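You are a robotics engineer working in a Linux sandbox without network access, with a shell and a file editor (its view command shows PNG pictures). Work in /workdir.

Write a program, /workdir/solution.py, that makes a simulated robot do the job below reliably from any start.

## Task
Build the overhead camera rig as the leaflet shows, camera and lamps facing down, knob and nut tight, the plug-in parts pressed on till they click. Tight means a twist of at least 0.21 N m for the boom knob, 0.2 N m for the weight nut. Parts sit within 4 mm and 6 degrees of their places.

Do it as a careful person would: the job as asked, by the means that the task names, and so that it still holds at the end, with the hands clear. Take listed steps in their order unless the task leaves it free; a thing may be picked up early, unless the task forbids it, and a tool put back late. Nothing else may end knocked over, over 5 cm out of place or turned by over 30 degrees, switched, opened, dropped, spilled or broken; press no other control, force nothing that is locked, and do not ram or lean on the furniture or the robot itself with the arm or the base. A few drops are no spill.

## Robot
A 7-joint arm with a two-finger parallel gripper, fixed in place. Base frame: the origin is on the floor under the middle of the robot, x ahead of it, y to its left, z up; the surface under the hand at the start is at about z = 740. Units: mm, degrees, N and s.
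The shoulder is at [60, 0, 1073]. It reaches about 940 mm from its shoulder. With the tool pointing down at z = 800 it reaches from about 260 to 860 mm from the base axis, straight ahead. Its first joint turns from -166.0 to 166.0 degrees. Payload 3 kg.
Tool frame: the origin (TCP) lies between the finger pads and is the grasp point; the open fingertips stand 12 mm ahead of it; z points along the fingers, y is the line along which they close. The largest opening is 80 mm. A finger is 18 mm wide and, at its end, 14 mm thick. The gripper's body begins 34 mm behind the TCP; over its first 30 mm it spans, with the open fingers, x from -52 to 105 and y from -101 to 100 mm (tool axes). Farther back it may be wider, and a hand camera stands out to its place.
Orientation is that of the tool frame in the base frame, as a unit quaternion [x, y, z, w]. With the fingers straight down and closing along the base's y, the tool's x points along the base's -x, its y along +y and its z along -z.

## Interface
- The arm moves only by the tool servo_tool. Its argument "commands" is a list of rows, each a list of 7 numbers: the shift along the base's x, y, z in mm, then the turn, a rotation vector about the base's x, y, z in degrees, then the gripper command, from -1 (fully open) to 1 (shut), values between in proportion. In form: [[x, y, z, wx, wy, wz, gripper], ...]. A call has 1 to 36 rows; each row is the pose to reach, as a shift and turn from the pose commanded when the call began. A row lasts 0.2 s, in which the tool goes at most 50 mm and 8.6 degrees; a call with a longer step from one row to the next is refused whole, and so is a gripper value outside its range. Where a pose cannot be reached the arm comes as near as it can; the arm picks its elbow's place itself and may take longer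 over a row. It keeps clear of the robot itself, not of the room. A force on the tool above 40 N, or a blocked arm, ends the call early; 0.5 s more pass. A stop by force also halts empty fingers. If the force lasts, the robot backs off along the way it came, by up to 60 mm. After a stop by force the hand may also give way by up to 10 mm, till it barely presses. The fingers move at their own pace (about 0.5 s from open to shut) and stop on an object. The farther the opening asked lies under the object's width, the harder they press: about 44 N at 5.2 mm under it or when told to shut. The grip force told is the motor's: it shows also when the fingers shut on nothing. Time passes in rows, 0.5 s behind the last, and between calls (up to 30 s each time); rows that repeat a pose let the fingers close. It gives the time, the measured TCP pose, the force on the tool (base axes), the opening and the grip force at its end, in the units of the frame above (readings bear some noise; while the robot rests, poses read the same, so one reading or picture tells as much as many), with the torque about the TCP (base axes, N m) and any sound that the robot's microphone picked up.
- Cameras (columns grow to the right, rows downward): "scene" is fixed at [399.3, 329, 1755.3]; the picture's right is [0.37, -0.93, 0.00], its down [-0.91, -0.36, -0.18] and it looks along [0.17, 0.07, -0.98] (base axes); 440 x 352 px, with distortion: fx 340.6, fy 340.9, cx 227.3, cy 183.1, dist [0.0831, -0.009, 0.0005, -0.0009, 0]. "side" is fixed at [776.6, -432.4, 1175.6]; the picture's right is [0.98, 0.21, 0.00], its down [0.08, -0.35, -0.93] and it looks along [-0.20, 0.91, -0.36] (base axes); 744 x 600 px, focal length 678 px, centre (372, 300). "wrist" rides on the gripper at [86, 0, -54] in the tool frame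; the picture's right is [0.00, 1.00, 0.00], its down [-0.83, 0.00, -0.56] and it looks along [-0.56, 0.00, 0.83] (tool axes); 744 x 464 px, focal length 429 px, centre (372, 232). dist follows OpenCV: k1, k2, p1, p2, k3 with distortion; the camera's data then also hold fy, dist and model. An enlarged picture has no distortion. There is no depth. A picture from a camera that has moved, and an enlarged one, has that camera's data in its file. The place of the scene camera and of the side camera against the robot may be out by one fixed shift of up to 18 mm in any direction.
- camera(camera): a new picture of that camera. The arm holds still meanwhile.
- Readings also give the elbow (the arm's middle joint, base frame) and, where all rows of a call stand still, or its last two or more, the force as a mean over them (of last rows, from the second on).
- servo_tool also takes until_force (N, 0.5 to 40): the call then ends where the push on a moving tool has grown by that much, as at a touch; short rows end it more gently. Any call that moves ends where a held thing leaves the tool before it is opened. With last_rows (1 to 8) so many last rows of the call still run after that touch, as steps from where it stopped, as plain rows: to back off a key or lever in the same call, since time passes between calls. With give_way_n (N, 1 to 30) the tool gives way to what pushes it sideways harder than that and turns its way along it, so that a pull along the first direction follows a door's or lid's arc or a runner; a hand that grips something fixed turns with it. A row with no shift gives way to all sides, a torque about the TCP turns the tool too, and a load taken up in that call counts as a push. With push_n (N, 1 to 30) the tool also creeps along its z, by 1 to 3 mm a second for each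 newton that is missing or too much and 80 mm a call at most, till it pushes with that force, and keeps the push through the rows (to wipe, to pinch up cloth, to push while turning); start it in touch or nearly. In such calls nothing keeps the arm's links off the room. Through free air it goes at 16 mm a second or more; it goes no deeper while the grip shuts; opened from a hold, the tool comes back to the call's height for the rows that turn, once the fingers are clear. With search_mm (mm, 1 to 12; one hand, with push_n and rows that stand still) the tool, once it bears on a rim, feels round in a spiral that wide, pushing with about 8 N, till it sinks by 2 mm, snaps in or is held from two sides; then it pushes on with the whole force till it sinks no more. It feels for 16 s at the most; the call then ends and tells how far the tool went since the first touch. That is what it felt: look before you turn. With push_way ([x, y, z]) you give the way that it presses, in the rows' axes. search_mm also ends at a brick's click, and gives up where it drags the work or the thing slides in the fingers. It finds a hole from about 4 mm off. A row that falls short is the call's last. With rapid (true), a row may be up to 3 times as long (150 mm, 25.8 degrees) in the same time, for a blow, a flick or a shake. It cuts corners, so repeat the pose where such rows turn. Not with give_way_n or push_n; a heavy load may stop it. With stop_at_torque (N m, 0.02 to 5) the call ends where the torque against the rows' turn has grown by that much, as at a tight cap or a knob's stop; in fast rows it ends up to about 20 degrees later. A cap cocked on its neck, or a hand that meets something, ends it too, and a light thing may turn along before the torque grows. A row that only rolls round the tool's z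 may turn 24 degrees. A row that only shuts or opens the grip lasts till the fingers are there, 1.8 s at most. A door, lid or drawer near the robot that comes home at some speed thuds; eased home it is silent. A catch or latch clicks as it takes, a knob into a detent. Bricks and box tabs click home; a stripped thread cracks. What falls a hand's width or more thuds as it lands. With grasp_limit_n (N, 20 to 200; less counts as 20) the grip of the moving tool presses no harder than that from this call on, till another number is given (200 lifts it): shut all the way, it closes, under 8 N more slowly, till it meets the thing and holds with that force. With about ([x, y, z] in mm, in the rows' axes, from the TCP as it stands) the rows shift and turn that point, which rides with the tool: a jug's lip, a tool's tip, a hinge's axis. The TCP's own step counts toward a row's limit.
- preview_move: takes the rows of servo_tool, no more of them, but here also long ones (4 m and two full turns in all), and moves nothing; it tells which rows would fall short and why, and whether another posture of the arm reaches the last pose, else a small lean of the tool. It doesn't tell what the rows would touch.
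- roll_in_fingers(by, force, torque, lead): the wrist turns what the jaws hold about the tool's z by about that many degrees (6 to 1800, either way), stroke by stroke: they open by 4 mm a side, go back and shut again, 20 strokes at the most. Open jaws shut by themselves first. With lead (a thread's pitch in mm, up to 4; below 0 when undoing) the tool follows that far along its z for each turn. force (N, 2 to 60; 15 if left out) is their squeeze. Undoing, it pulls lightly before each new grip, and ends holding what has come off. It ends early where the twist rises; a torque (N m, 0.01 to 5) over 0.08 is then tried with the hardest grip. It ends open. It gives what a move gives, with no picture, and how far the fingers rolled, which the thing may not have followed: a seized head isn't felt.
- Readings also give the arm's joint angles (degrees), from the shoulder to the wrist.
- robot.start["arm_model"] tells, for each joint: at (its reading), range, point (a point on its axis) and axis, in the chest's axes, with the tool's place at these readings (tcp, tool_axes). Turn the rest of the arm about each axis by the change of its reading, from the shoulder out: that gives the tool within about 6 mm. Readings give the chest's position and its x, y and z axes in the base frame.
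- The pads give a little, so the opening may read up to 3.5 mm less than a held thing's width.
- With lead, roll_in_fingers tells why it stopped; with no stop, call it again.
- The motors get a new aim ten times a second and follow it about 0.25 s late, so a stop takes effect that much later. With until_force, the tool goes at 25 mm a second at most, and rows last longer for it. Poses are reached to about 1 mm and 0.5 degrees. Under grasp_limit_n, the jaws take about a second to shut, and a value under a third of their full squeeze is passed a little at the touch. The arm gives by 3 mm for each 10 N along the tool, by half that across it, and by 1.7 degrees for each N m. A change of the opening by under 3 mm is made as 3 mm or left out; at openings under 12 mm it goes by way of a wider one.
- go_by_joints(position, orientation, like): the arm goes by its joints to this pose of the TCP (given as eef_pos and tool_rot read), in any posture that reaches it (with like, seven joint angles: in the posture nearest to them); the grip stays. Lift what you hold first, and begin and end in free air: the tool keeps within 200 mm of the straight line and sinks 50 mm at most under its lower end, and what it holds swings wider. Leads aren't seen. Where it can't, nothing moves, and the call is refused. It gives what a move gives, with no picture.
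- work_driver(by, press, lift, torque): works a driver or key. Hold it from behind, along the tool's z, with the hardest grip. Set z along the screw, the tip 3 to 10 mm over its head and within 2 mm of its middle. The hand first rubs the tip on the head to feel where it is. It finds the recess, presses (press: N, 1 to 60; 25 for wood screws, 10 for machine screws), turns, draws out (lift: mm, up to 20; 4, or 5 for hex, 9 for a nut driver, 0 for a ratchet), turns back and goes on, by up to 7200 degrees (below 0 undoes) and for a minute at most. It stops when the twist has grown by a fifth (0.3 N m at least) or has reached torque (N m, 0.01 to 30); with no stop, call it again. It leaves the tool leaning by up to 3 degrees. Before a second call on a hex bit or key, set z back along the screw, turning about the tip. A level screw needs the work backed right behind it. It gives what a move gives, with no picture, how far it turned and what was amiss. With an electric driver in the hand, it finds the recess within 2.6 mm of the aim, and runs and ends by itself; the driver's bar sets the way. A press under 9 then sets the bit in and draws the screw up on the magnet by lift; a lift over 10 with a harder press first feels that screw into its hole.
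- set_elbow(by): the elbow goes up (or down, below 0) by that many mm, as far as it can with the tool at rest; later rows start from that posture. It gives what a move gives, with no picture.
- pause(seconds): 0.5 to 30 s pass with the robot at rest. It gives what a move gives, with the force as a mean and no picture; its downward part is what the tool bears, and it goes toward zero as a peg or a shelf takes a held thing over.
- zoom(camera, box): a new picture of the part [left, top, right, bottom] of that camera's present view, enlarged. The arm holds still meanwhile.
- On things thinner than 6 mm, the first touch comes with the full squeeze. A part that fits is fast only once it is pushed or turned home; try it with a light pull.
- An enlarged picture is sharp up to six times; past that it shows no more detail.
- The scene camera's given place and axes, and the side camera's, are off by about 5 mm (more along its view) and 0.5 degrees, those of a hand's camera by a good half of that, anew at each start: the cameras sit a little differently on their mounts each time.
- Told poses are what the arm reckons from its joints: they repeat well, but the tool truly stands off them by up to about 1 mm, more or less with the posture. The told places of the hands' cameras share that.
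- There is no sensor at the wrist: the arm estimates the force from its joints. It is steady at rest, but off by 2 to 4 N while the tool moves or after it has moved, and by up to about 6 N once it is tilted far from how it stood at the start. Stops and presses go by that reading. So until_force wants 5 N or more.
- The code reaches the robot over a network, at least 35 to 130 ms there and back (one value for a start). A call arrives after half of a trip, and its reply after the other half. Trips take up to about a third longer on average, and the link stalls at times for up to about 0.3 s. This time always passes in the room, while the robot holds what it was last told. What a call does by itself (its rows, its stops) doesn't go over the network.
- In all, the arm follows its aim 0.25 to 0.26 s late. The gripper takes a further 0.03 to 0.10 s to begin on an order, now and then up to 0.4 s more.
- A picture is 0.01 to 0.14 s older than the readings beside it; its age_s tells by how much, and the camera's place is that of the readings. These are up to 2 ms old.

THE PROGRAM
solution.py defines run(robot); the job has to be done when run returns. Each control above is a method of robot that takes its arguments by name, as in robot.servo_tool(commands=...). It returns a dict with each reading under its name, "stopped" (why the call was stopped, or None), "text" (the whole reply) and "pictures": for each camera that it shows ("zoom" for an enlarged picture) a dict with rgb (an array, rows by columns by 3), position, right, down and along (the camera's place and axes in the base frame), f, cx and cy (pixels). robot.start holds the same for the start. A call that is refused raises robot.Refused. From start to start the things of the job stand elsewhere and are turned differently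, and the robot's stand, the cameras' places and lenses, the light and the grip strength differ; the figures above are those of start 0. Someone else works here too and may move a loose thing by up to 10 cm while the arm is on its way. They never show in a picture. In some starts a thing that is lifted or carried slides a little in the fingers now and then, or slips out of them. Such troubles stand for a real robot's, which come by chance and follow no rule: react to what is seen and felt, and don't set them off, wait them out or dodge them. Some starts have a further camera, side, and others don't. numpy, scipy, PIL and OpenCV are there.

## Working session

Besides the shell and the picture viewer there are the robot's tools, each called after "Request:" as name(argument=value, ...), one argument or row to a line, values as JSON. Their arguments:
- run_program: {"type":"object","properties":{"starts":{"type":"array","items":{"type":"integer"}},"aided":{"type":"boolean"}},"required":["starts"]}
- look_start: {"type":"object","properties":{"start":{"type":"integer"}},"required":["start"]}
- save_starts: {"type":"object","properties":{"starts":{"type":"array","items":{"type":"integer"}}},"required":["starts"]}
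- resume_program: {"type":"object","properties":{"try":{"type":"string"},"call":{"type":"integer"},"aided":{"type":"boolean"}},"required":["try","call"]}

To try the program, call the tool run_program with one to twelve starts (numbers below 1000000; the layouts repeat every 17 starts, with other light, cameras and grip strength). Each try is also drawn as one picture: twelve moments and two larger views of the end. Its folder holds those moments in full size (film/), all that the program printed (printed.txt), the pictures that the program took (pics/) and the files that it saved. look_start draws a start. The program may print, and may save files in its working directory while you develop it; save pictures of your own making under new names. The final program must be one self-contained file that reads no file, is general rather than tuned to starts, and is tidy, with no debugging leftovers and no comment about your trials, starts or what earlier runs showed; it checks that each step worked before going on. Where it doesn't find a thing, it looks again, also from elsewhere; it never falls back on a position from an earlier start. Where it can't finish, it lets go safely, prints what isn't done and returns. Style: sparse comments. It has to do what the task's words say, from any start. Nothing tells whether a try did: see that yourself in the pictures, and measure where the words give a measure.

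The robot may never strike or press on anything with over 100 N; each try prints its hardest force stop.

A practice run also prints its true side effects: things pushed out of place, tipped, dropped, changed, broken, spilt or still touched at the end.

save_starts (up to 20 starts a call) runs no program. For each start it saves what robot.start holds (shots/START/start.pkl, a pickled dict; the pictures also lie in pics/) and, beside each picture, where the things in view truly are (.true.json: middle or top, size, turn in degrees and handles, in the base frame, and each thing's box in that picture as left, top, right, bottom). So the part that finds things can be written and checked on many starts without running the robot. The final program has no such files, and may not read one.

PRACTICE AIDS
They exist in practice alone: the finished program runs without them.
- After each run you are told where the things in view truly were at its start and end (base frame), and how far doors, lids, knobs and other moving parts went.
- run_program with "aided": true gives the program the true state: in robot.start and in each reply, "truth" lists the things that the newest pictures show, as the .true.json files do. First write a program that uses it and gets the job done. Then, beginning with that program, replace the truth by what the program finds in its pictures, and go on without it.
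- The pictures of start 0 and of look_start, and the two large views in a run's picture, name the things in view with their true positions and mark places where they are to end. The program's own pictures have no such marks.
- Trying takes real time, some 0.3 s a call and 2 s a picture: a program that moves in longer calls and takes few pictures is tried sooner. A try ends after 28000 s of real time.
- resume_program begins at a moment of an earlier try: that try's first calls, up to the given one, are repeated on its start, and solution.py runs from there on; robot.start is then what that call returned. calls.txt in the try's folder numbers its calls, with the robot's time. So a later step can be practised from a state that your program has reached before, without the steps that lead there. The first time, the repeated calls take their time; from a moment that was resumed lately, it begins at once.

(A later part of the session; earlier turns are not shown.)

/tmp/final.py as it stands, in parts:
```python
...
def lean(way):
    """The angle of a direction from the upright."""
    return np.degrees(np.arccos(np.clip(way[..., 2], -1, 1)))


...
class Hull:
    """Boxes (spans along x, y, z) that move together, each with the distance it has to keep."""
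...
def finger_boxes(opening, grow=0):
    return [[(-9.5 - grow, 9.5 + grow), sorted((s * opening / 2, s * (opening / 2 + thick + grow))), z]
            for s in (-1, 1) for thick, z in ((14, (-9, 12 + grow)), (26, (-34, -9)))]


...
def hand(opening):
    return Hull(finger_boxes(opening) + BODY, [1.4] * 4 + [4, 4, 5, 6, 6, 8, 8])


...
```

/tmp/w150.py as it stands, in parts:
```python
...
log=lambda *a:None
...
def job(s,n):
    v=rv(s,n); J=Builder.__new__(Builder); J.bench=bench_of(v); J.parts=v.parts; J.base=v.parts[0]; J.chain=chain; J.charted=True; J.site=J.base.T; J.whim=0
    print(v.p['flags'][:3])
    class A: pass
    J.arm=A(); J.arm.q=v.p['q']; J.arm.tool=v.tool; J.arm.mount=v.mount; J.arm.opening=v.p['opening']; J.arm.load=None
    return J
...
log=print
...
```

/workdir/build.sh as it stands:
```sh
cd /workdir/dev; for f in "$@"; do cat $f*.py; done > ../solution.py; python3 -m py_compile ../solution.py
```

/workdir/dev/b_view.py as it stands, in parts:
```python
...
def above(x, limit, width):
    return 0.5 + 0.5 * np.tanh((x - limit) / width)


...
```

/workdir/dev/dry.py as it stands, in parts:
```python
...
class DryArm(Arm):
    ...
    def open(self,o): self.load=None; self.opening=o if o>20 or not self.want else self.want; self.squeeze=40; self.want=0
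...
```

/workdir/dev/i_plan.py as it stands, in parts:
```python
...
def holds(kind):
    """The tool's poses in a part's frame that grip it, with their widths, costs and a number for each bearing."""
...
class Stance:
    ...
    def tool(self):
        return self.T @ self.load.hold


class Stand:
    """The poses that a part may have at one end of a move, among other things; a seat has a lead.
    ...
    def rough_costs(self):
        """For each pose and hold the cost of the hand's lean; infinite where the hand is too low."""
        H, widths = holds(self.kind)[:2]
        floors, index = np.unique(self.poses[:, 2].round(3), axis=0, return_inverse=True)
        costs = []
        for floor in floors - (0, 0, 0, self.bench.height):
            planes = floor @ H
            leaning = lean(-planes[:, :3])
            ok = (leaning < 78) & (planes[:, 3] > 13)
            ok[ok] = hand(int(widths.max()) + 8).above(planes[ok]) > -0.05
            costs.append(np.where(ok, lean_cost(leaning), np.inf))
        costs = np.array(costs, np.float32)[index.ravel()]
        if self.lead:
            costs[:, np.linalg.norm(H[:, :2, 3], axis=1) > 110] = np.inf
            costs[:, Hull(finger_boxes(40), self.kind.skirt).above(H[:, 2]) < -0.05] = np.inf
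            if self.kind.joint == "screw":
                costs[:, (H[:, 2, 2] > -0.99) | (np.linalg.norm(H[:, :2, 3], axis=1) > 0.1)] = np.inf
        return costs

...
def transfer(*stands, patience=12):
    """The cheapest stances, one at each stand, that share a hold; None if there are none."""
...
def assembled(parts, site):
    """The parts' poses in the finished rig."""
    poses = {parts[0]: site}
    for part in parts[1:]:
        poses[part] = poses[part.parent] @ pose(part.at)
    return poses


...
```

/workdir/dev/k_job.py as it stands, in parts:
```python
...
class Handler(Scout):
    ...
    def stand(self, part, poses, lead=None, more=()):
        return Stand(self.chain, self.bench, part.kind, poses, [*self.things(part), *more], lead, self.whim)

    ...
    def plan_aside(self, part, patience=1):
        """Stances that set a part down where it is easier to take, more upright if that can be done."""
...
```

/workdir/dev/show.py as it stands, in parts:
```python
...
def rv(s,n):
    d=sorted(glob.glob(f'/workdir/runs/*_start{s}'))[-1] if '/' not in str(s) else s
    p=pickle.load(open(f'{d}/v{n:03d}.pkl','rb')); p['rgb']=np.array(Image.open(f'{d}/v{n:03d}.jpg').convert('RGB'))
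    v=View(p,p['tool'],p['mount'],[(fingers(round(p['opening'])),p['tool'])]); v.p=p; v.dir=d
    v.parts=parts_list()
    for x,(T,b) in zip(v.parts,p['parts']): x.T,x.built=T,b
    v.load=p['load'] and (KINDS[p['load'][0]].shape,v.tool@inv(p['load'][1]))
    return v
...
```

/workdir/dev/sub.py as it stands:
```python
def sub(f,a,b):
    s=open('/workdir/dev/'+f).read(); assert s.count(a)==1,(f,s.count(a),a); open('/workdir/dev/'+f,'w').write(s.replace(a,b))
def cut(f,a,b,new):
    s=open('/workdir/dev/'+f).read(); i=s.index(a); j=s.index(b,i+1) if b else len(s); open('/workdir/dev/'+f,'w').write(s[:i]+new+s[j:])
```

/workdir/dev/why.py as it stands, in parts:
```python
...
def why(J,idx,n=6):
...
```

Request:
run_program(
  starts=[210,205,206,209,211,212],
)

```text
start 210: the program ran to its end; ended at 1351 s after 627 calls; force stops 0; side effects: none; picture: runs/042_start210/film.png
truly, at the start (base frame, mm): rig base middle [638.0, -175.0, 761.0], turned -90.0 degrees; boom arm middle [777.0, -326.0, 768.0], turned -88.0 degrees; counterweight middle [762.0, 13.0, 745.0], turned -77.0 degrees; counterweight middle [464.0, 142.0, 745.0], turned -161.0 degrees; counterweight middle [687.0, 68.0, 745.0], turned -158.0 degrees; small camera middle [656.0, -13.0, 761.0], turned -43.0 degrees; puck lamp middle [470.0, -17.0, 755.0], turned -12.0 degrees; puck lamp middle [582.0, 42.0, 755.0], turned 4.0 degrees; thick pole middle [400.0, -126.0, 753.0], turned -3.0 degrees; thin pole middle [744.0, 103.0, 796.0], turned -78.0 degrees; boom knob middle [634.0, -462.0, 749.0], turned 46.0 degrees; weight nut middle [539.0, -120.0, 748.0], turned 143.0 degrees; camera battery middle [454.0, -258.0, 749.0], turned -169.0 degrees; plug-in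 microphone middle [538.0, -392.0, 750.0], turned 128.0 degrees; foam windshield middle [650.0, -552.0, 755.0], turned 5.0 degrees
truly, at the end (base frame, mm): rig base middle [637.0, -176.0, 761.0], turned -92.0 degrees; boom arm middle [679.0, -178.0, 953.0], turned -2.0 degrees; counterweight middle [567.0, -174.0, 944.0], turned -153.0 degrees; counterweight middle [567.0, -173.0, 964.0], turned 122.0 degrees; counterweight middle [567.0, -174.0, 954.0], turned -11.0 degrees; small camera middle [771.0, -181.0, 939.0], turned -2.0 degrees; puck lamp middle [470.0, -17.0, 755.0], turned -12.0 degrees; puck lamp middle [582.0, 42.0, 755.0], turned 4.0 degrees; thick pole middle [637.0, -176.0, 813.0], turned -92.0 degrees; thin pole middle [637.0, -176.0, 902.0], turned -92.0 degrees; boom knob middle [637.0, -176.0, 954.0], turned -27.0 degrees; weight nut middle [567.0, -174.0, 978.0], turned 160.0 degrees; camera battery middle [771.0, -180.0, 965.0], turned 178.0 degrees; plug-in microphone middle [538.0, -392.0, 750.0], turned 128.0 degrees; foam windshield middle [650.0, -552.0, 755.0], turned 5.0 degrees
Stopped: the hand can't get at the battery.
Not done: battery, lamp, lamp, microphone, windshield

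start 205: the program ran to its end; ended at 1496 s after 694 calls; force stops 0; side effects: none; picture: runs/042_start205/film.png
truly, at the start (base frame, mm): rig base middle [646.0, 520.0, 761.0], turned 152.0 degrees; boom arm middle [822.0, 324.0, 768.0], turned -44.0 degrees; counterweight middle [432.0, 587.0, 745.0], turned -31.0 degrees; counterweight middle [448.0, 473.0, 745.0], turned -50.0 degrees; counterweight middle [374.0, 450.0, 745.0], turned -141.0 degrees; small camera middle [502.0, 247.0, 761.0], turned -83.0 degrees; puck lamp middle [382.0, 543.0, 755.0], turned -32.0 degrees; puck lamp middle [582.0, 647.0, 755.0], turned 13.0 degrees; thick pole middle [348.0, 351.0, 753.0], turned -34.0 degrees; thin pole middle [499.0, 565.0, 796.0], turned -51.0 degrees; boom knob middle [762.0, 174.0, 749.0], turned 107.0 degrees; weight nut middle [687.0, 184.0, 748.0], turned -127.0 degrees; camera battery middle [535.0, 333.0, 749.0], turned 133.0 degrees; plug-in microphone middle [659.0, 63.0, 750.0], turned -88.0 degrees; foam windshield middle [797.0, 131.0, 755.0], turned -125.0 degrees
truly, at the end (base frame, mm): rig base middle [669.0, 302.0, 761.0], turned -46.0 degrees; boom arm middle [640.0, 332.0, 953.0], turned 134.0 degrees; counterweight middle [717.0, 252.0, 964.0], turned 73.0 degrees; counterweight middle [717.0, 251.0, 944.0], turned -21.0 degrees; counterweight middle [718.0, 251.0, 954.0], turned -113.0 degrees; small camera middle [575.0, 399.0, 939.0], turned 134.0 degrees; puck lamp middle [382.0, 543.0, 755.0], turned -32.0 degrees; puck lamp middle [582.0, 647.0, 755.0], turned 13.0 degrees; thick pole middle [669.0, 302.0, 813.0], turned -46.0 degrees; thin pole middle [669.0, 302.0, 902.0], turned 44.0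 degrees; boom knob middle [669.0, 302.0, 954.0], turned 60.0 degrees; weight nut middle [718.0, 251.0, 978.0], turned 178.0 degrees; camera battery middle [575.0, 399.0, 965.0], turned -46.0 degrees; plug-in microphone middle [659.0, 63.0, 750.0], turned -88.0 degrees; foam windshield middle [797.0, 131.0, 755.0], turned -125.0 degrees
Stopped: the hand can't get at the battery.
Not done: battery, lamp, lamp, microphone, windshield

start 206: the program ran to its end; ended at 1339 s after 624 calls; force stops 0; side effects: none; picture: runs/042_start206/film.png
truly, at the start (base frame, mm): rig base middle [638.0, -125.0, 761.0], turned -90.0 degrees; boom arm middle [758.0, -252.0, 768.0], turned -90.0 degrees; counterweight middle [622.0, -336.0, 745.0], turned 76.0 degrees; counterweight middle [702.0, -3.0, 745.0], turned 15.0 degrees; counterweight middle [783.0, 28.0, 745.0], turned -11.0 degrees; small camera middle [410.0, -385.0, 761.0], turned -18.0 degrees; puck lamp middle [605.0, -11.0, 755.0], turned 35.0 degrees; puck lamp middle [537.0, 163.0, 755.0], turned 64.0 degrees; thick pole middle [532.0, -73.0, 753.0], turned 83.0 degrees; thin pole middle [868.0, 106.0, 796.0], turned -92.0 degrees; boom knob middle [677.0, 110.0, 749.0], turned -116.0 degrees; weight nut middle [545.0, 57.0, 748.0], turned 34.0 degrees; camera battery middle [804.0, -81.0, 749.0], turned 124.0 degrees; plug-in microphone middle [561.0, -270.0, 750.0], turned 14.0 degrees; foam windshield middle [514.0, -409.0, 755.0], turned 153.0 degrees
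truly, at the end (base frame, mm): rig base middle [638.0, -125.0, 761.0], turned -92.0 degrees; boom arm middle [596.0, -125.0, 953.0], turned 179.0 degrees; counterweight middle [707.0, -127.0, 964.0], turned -145.0 degrees; counterweight middle [707.0, -127.0, 944.0], turned 30.0 degrees; counterweight middle [707.0, -127.0, 954.0], turned 78.0 degrees; small camera middle [503.0, -123.0, 939.0], turned -1.0 degrees; puck lamp middle [605.0, -11.0, 755.0], turned 35.0 degrees; puck lamp middle [537.0, 163.0, 755.0], turned 64.0 degrees; thick pole middle [638.0, -125.0, 813.0], turned -91.0 degrees; thin pole middle [638.0, -125.0, 902.0], turned 89.0 degrees; boom knob middle [638.0, -125.0, 954.0], turned -16.0 degrees; weight nut middle [708.0, -127.0, 978.0], turned 159.0 degrees; camera battery middle [503.0, -122.0, 965.0], turned 179.0 degrees; plug-in microphone middle [561.0, -270.0, 750.0], turned 14.0 degrees; foam windshield middle [514.0, -409.0, 755.0], turned 153.0 degrees
Stopped: the hand can't get at the battery.
Not done: battery, lamp, lamp, microphone, windshield

start 209: the program ran to its end; ended at 1264 s after 612 calls; force stops 0; side effects: none; picture: runs/042_start209/film.png
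truly, at the start (base frame, mm): rig base middle [765.0, -23.0, 761.0], turned -68.0 degrees; boom arm middle [755.0, -262.0, 768.0], turned -90.0 degrees; counterweight middle [618.0, 19.0, 745.0], turned -132.0 degrees; counterweight middle [364.0, 44.0, 745.0], turned 17.0 degrees; counterweight middle [553.0, 98.0, 745.0], turned 92.0 degrees; small camera middle [584.0, -72.0, 761.0], turned 129.0 degrees; puck lamp middle [713.0, 179.0, 755.0], turned -27.0 degrees; puck lamp middle [835.0, 138.0, 755.0], turned -173.0 degrees; thick pole middle [531.0, 219.0, 753.0], turned -164.0 degrees; thin pole middle [705.0, 116.0, 796.0], turned -69.0 degrees; boom knob middle [541.0, -235.0, 749.0], turned 119.0 degrees; weight nut middle [640.0, 108.0, 748.0], turned 91.0 degrees; camera battery middle [516.0, -374.0, 749.0], turned -178.0 degrees; plug-in microphone middle [460.0, -83.0, 750.0], turned 51.0 degrees; foam windshield middle [662.0, -491.0, 755.0], turned -147.0 degrees
truly, at the end (base frame, mm): rig base middle [764.0, -23.0, 761.0], turned -67.0 degrees; boom arm middle [779.0, -62.0, 953.0], turned -69.0 degrees; counterweight middle [739.0, 42.0, 944.0], turned 9.0 degrees; counterweight middle [738.0, 42.0, 964.0], turned 98.0 degrees; counterweight middle [738.0, 42.0, 954.0], turned 22.0 degrees; small camera middle [814.0, -148.0, 939.0], turned 111.0 degrees; puck lamp middle [713.0, 179.0, 755.0], turned -27.0 degrees; puck lamp middle [835.0, 138.0, 755.0], turned -173.0 degrees; thick pole middle [764.0, -23.0, 813.0], turned -157.0 degrees; thin pole middle [764.0, -23.0, 902.0], turned -68.0 degrees; boom knob middle [764.0, -23.0, 954.0], turned -59.0 degrees; weight nut middle [738.0, 42.0, 978.0], turned 153.0 degrees; camera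 battery middle [813.0, -148.0, 965.0], turned -69.0 degrees; plug-in microphone middle [460.0, -83.0, 750.0], turned 51.0 degrees; foam windshield middle [662.0, -491.0, 755.0], turned -147.0 degrees
Stopped: the hand can't get at the battery.
Not done: battery, lamp, lamp, microphone, windshield

start 211: the program ran to its end; ended at 1613 s after 753 calls; force stops 0; side effects: none; picture: runs/042_start211/film.png
truly, at the start (base frame, mm): rig base middle [588.0, 286.0, 761.0], turned 51.0 degrees; boom arm middle [810.0, 354.0, 768.0], turned -47.0 degrees; counterweight middle [418.0, 192.0, 745.0], turned 39.0 degrees; counterweight middle [483.0, 384.0, 745.0], turned 114.0 degrees; counterweight middle [671.0, 472.0, 745.0], turned 4.0 degrees; small camera middle [845.0, 37.0, 761.0], turned -11.0 degrees; puck lamp middle [417.0, 558.0, 755.0], turned -48.0 degrees; puck lamp middle [394.0, 490.0, 755.0], turned -163.0 degrees; thick pole middle [583.0, 539.0, 753.0], turned -164.0 degrees; thin pole middle [474.0, 587.0, 796.0], turned -76.0 degrees; boom knob middle [926.0, 167.0, 749.0], turned 86.0 degrees; weight nut middle [324.0, 358.0, 748.0], turned -71.0 degrees; camera battery middle [800.0, 162.0, 749.0], turned -172.0 degrees; plug-in microphone middle [607.0, 111.0, 750.0], turned -90.0 degrees; foam windshield middle [647.0, 194.0, 755.0], turned -68.0 degrees
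truly, at the end (base frame, mm): rig base middle [590.0, 287.0, 761.0], turned 43.0 degrees; boom arm middle [560.0, 259.0, 953.0], turned -138.0 degrees; counterweight middle [643.0, 334.0, 954.0], turned -141.0 degrees; counterweight middle [642.0, 334.0, 944.0], turned -9.0 degrees; counterweight middle [642.0, 334.0, 964.0], turned 60.0 degrees; small camera middle [490.0, 196.0, 939.0], turned 42.0 degrees; puck lamp middle [417.0, 558.0, 755.0], turned -48.0 degrees; puck lamp middle [394.0, 490.0, 755.0], turned -163.0 degrees; thick pole middle [590.0, 287.0, 813.0], turned -47.0 degrees; thin pole middle [590.0, 287.0, 902.0], turned 133.0 degrees; boom knob middle [590.0, 287.0, 954.0], turned -1.0 degrees; weight nut middle [642.0, 334.0, 978.0], turned 50.0 degrees; camera battery middle [490.0, 196.0, 965.0], turned 42.0 degrees; plug-in microphone middle [607.0, 111.0, 750.0], turned -90.0 degrees; foam windshield middle [647.0, 194.0, 755.0], turned -68.0 degrees
Stopped: the hand can't get at the battery.
Not done: battery, lamp, lamp, microphone, windshield

start 212: the program ran to its end; ended at 1781 s after 823 calls; force stops 0; side effects: none; picture: runs/042_start212/film.png
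truly, at the start (base frame, mm): rig base middle [292.0, -610.0, 761.0], turned -135.0 degrees; boom arm middle [296.0, -801.0, 768.0], turned -134.0 degrees; counterweight middle [414.0, -491.0, 745.0], turned -156.0 degrees; counterweight middle [503.0, -648.0, 745.0], turned -9.0 degrees; counterweight middle [250.0, -417.0, 745.0], turned -41.0 degrees; small camera middle [90.0, -653.0, 761.0], turned 148.0 degrees; puck lamp middle [531.0, -424.0, 755.0], turned 161.0 degrees; puck lamp middle [524.0, -556.0, 755.0], turned 19.0 degrees; thick pole middle [473.0, -703.0, 753.0], turned -152.0 degrees; thin pole middle [593.0, -470.0, 796.0], turned -105.0 degrees; boom knob middle [149.0, -715.0, 749.0], turned -127.0 degrees; weight nut middle [632.0, -576.0, 748.0], turned -29.0 degrees; camera battery middle [91.0, -780.0, 749.0], turned -145.0 degrees; plug-in microphone middle [219.0, -687.0, 750.0], turned -28.0 degrees; foam windshield middle [-9.0, -753.0, 755.0], turned 117.0 degrees
truly, at the end (base frame, mm): rig base middle [292.0, -610.0, 761.0], turned -135.0 degrees; boom arm middle [321.0, -640.0, 953.0], turned -46.0 degrees; counterweight middle [243.0, -560.0, 944.0], turned 158.0 degrees; counterweight middle [243.0, -559.0, 964.0], turned 95.0 degrees; counterweight middle [242.0, -560.0, 954.0], turned -57.0 degrees; small camera middle [386.0, -706.0, 939.0], turned 134.0 degrees; puck lamp middle [531.0, -424.0, 755.0], turned 161.0 degrees; puck lamp middle [524.0, -556.0, 755.0], turned 19.0 degrees; thick pole middle [292.0, -610.0, 813.0], turned 44.0 degrees; thin pole middle [292.0, -610.0, 902.0], turned -136.0 degrees; boom knob middle [292.0, -610.0, 954.0], turned -41.0 degrees; weight nut middle [243.0, -560.0, 978.0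], turned -71.0 degrees; camera battery middle [386.0, -705.0, 965.0], turned -46.0 degrees; plug-in microphone middle [219.0, -687.0, 750.0], turned -28.0 degrees; foam windshield middle [-9.0, -753.0, 755.0], turned 117.0 degrees
Stopped: the hand can't get at the battery.
Not done: battery, lamp, lamp, microphone, windshield
```

```bash
cd /workdir; for s in 206 210; do echo == $s; awk '/TEST false/{f=1} f' runs/042_start$s/log.txt | grep -E "TEST|TROUBLE|study|aside|fetch|judge|press 3|snap|shove|drag" | cut -c1-140; done; cat > /tmp/w3.py <<'EOF'
exec(open('/tmp/w150.py').read().split("J=job(")[0])
import re
d='/workdir/runs/042_start206'
n=int(re.findall(r'\|(\d+) TROUBLE the hand can',open(d+'/log.txt').read())[0])
J=job(d,n+1)
for p,f in zip(J.parts,rv(d,n+1).p['flags']): p.perched,p.fast=f[:2]
p=J.parts[10]; print(p.T, p.perched, p.built, J.parts[9].T)
print(transfer(J.stand(p,[p.T]),patience=1) is not None)
why(J,10,10)
EOF
python3 /tmp/w3.py | cut -c1-220
```

```text
== 206
1073|110 TEST false belief
1073|110 aside battery [659.8 116.8 758.2] 0 [3.3, 5.3]
1161|120 study battery 0.63 [-1. -0.  0.] -0.5 [658.2 111.8 757.7]
1161|120 fetch battery [(np.float64(1.9), 30), (np.float64(10.0), 60)] [-4.6  0.  21.3]
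1226|127 press 31 [-4.5  1.7 33.9] [-0.4 -0.1 -2. ] 
1237|130 judge battery 0.7 0.69 [-0.7  0.4 -0.2] 1.4 False
1264|130 press 33 [-7.4  2.6 34. ] [-0.1 -0.7 -0.5] 
1272|133 judge battery 0.65 0.95 [-0.3 -0.2  1.2] 4.5 False
1272|133 TROUBLE the hand can't get at the battery [ 559. -100. 1041.] 0.0 32.3
1293|136 judge battery 0.71 0.95 [-0.3 -0.3  1.4] 4.1 False
1293|136 TROUBLE the hand can't get at the battery [ 502. -121. 1049.] 0.0 32.2
1314|139 judge battery 0.68 0.96 [-0.3 -0.3  1.5] 4.3 False
1314|139 TROUBLE the hand can't get at the battery [ 559. -100. 1057.] 0.0 32.2
== 210
1064|106 TEST false belief
1064|106 aside battery [ 406.  -349.6  752.2] 0 [3.1, 6.9]
1147|116 study battery 0.58 [ 0. -1.  0.] -0.4 [ 408.9 -340.8  751.8]
1147|116 fetch battery [(np.float64(3.8), 45), (np.float64(4.8), 45)] [ 0.  10.8 22.9]
1225|123 press 31 [ 6.  -1.3 31.2] [ 3.   1.  -2.9] 
1236|126 judge battery 0.7 0.72 [ 0.2  1.  -0.3] 1.7 False
1266|126 press 33 [ 3.3  0.5 33.6] [-0.2 -0.5 -0.8] 
1276|129 judge battery 0.64 0.94 [-0.3  0.7  1.3] 3.9 False
1276|129 TROUBLE the hand can't get at the battery [ 714. -200. 1043.] 0.0 33.7
1299|132 judge battery 0.64 0.93 [-0.3  0.7  1.3] 3.0 False
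1299|132 TROUBLE the hand can't get at the battery [ 771. -180. 1051.] 0.0 33.6
1323|135 judge battery 0.63 0.94 [-0.2  0.8  1.6] 2.2 False
1323|135 TROUBLE the hand can't get at the battery [ 714. -201. 1059.] 0.0 33.3
[(False, True, 0), (np.True_, True, 0), (np.True_, True, 0)]
[[  -1.     0.     0.   502.8]
 [   0.     1.     0.1 -123.1]
 [  -0.     0.1   -1.   975. ]
 [   0.     0.     0.     1. ]] True False [[  -1.    -0.    -0.   503.3]
 [   0.    -1.    -0.  -122.3]
 [  -0.    -0.     1.   917.2]
 [   0.     0.     0.     1. ]]
False
battery [ 503. -123.  975.] r 459.0 42778 84
   lean64 w36 z226 strain0 q[-37.  15.   2. 124.  49.  89.  32.] hand-1(box2 at [ 532. -117.  955.]) ball46#8 st=False
   lean64 w36 z226 strain0 q[-37.  15.   2. 124.  49.  89.  32.] hand-1(box2 at [ 532. -117.  955.]) ball46#8 st=False
   lean62 w24 z226 strain7 q[-41. -12.  25. 156. 145.  32.  32.] hand-1(box0 at [ 508. -102.  955.]) ball69#8 st=False
   lean62 w24 z226 strain7 q[-41. -12.  25. 156. 145.  32.  32.] hand-1(box0 at [ 508. -102.  955.]) ball69#8 st=False
   lean62 w24 z226 strain7 q[ -41.  -12.   25.  156.  145.   32. -148.] hand-1(box2 at [ 508. -102.  955.]) ball69#8 st=False
   lean62 w24 z226 strain7 q[ -41.  -12.   25.  156.  145.   32. -148.] hand-1(box2 at [ 508. -102.  955.]) ball69#8 st=False
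   lean56 w36 z226 strain1 q[ 33.   0. -31. 142. -66.  65. -40.] hand-1(box0 at [ 532. -127.  955.]) ball58#8 st=False
   lean56 w36 z226 strain1 q[ 33.   0. -31. 142. -66.  65. -40.] hand-1(box0 at [ 532. -127.  955.]) ball58#8 st=False
   lean49 w36 z226 strain0 q[-38.   7.   7. 129.  42.  76.  37.] hand-1(box2 at [ 532. -121.  955.]) ball69#8 st=False
   lean49 w36 z226 strain0 q[-38.   7.   7. 129.  42.  76.  37.] hand-1(box2 at [ 532. -121.  955.]) ball69#8 st=False
```

```bash
cd /workdir && python3 - <<'EOF'
exec(open('dev/sub.py').read())
sub('i_plan.py','''            ok[ok] = hand(int(widths.max()) + 8).above(planes[ok]) > -0.05
''','''            ok[ok] = hand(int(widths.max()) + 8).above(planes[ok]) > -0.05
            bottom = (self.kind.shape.corners @ floor[:3]).min() + floor[3]
            if self.lead or (bottom > 100 and abs(floor[2]) > 0.98):
                ok[ok] = Hull(finger_boxes(40), bottom + self.kind.skirt).above(planes[ok]) > -0.05
''')
sub('i_plan.py','''            costs[:, Hull(finger_boxes(40), self.kind.skirt).above(H[:, 2]) < -0.05] = np.inf
''','')
EOF
cat > /tmp/w3.py <<'EOF'
exec(open('/tmp/w150.py').read().split("J=job(")[0].replace("    print(v.p['flags'][:3])\n",""))
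import re,time
for d in sorted(glob.glob('/workdir/runs/042_*')):
    n0=int(re.findall(r'\|(\d+) TROUBLE the hand can.t get at the batt',open(d+'/log.txt').read())[0])
    for n in (n0+1,n0+4):
        J=job(d,n); t=time.time()
        for p,f in zip(J.parts,rv(d,n).p['flags']): p.perched,p.fast=f[:2]
        p=J.parts[10]; s=J.plan_aside(p,4)
        print(d[-3:],n,p.T[2,:3].round(2),s and [(round(x.cost,1),round(lean(-x.tool[:3,2])),x.T[2,:3].round(1)) for x in s],round(time.time()-t))
# the seat filter is as before
J=job('/workdir/runs/042_start206',60); poses=assembled(J.parts,J.base.T)
for p in J.parts[1:]:
    st=Stand(chain,J.bench,p.kind,[poses[p]],[],p.lead); H=holds(p.kind)[0]; c=st.rough_costs()[0]
    old=Hull(finger_boxes(40), p.kind.skirt).above(H[:, 2]) < -0.05
    st.lead=None; 
    print(p.kind.name,int((np.isfinite(c)&old).sum()),int(np.isfinite(c).sum()),end=' | ')
EOF
python3 /tmp/w3.py | cut -c1-600
```

```text
205 139 [ 0.   0.1 -1. ] [(np.float64(5.2), 48, array([ 0. ,  0.1, -1. ])), (np.float64(2.9), 45, array([ 0., -1.,  0.]))] 2
205 142 [ 0.   0.1 -1. ] [(np.float64(5.3), 48, array([-0. , -0.1, -1. ])), (np.float64(2.9), 45, array([0., 1., 0.]))] 1
206 134 [-0.   0.1 -1. ] [(np.float64(4.2), 49, array([-0. ,  0.1, -1. ])), (np.float64(2.9), 45, array([ 0., -1.,  0.]))] 1
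206 137 [-0.   0.1 -1. ] [(np.float64(5.0), 49, array([ 0. , -0.1, -1. ])), (np.float64(4.6), 45, array([0., 1., 0.]))] 1
209 131 [-0. -0. -1.] [(np.float64(4.4), 46, array([-0., -0., -1.])), (np.float64(4.6), 45, array([0., 1., 0.]))] 2
209 134 [-0. -0. -1.] [(np.float64(5.0), 47, array([ 0.,  0., -1.])), (np.float64(2.9), 45, array([ 0., -1.,  0.]))] 2
210 130 [-0.   0.1 -1. ] [(np.float64(3.4), 42, array([-0. ,  0.1, -1. ])), (np.float64(4.7), 45, array([0., 1., 0.]))] 1
210 133 [ 0.  0. -1.] [(np.float64(3.4), 42, array([-0., -0., -1.])), (np.float64(2.9), 45, array([ 0., -1.,  0.]))] 2
211 157 [-0.  -0.1 -1. ] [(np.float64(3.4), 42, array([-0. , -0.1, -1. ])), (np.float64(2.9), 45, array([ 0., -1.,  0.]))] 1
211 160 [-0.  -0.1 -1. ] [(np.float64(3.5), 42, array([-0., -0., -1.])), (np.float64(2.9), 45, array([ 0., -1.,  0.]))] 2
212 170 [-0.  0. -1.] [(np.float64(4.4), 46, array([-0.,  0., -1.])), (np.float64(2.9), 45, array([ 0., -1.,  0.]))] 2
212 173 [ 0.   0.1 -1. ] [(np.float64(5.3), 48, array([-0. , -0.1, -1. ])), (np.float64(4.6), 45, array([0., 1., 0.]))] 1
thick pole 0 4767 | thin pole 0 5512 | boom 0 4916 | boom knob 0 12 | counterweight 0 120 | counterweight 0 120 | counterweight 0 120 | weight nut 0 10 | camera 0 4038 | battery 0 3582 | lamp 0 594 | lamp 0 594 | microphone 0 2432 | windshield 0 1346 | 
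```

```bash
cd /workdir && sh build.sh a_ b_ c_ d_k e_ f_ g_ h_ i_ j_ k_ z_d zz_ && wc -l solution.py && cat dev/zz_flip.py && ls dev runs | tail -60
```

```text
2339 solution.py


_advance = Builder.advance
def advance(self, part):
    if part.kind is BATTERY and not DEV.get("flipped"):
        DEV["flipped"] = True; part.T, part.up = part.T @ part.kind.flip, -Z; log("TEST false belief")
    return _advance(self, part)
Builder.advance = advance
030_start155
030_start157
030_start159
030_start160
030_start161
030_start162
030_start163
030_start165
030_start167
030_start168
031_start170
031_start172
031_start173
031_start175
031_start176
031_start178
031_start179
031_start181
031_start182
031_start183
031_start185
031_start186
032_start182
033_start182
034_start182
035_start182
036_start182
037_start182
038_start182
039_start125
039_start128
039_start141
039_start145
039_start150
039_start155
039_start175
039_start182
039_start188
039_start191
039_start194
039_start201
040_start150
041_start204
041_start205
041_start206
041_start207
041_start208
041_start209
041_start210
041_start211
041_start212
041_start213
041_start214
041_start215
042_start205
042_start206
042_start209
042_start210
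042_start211
042_start212
```

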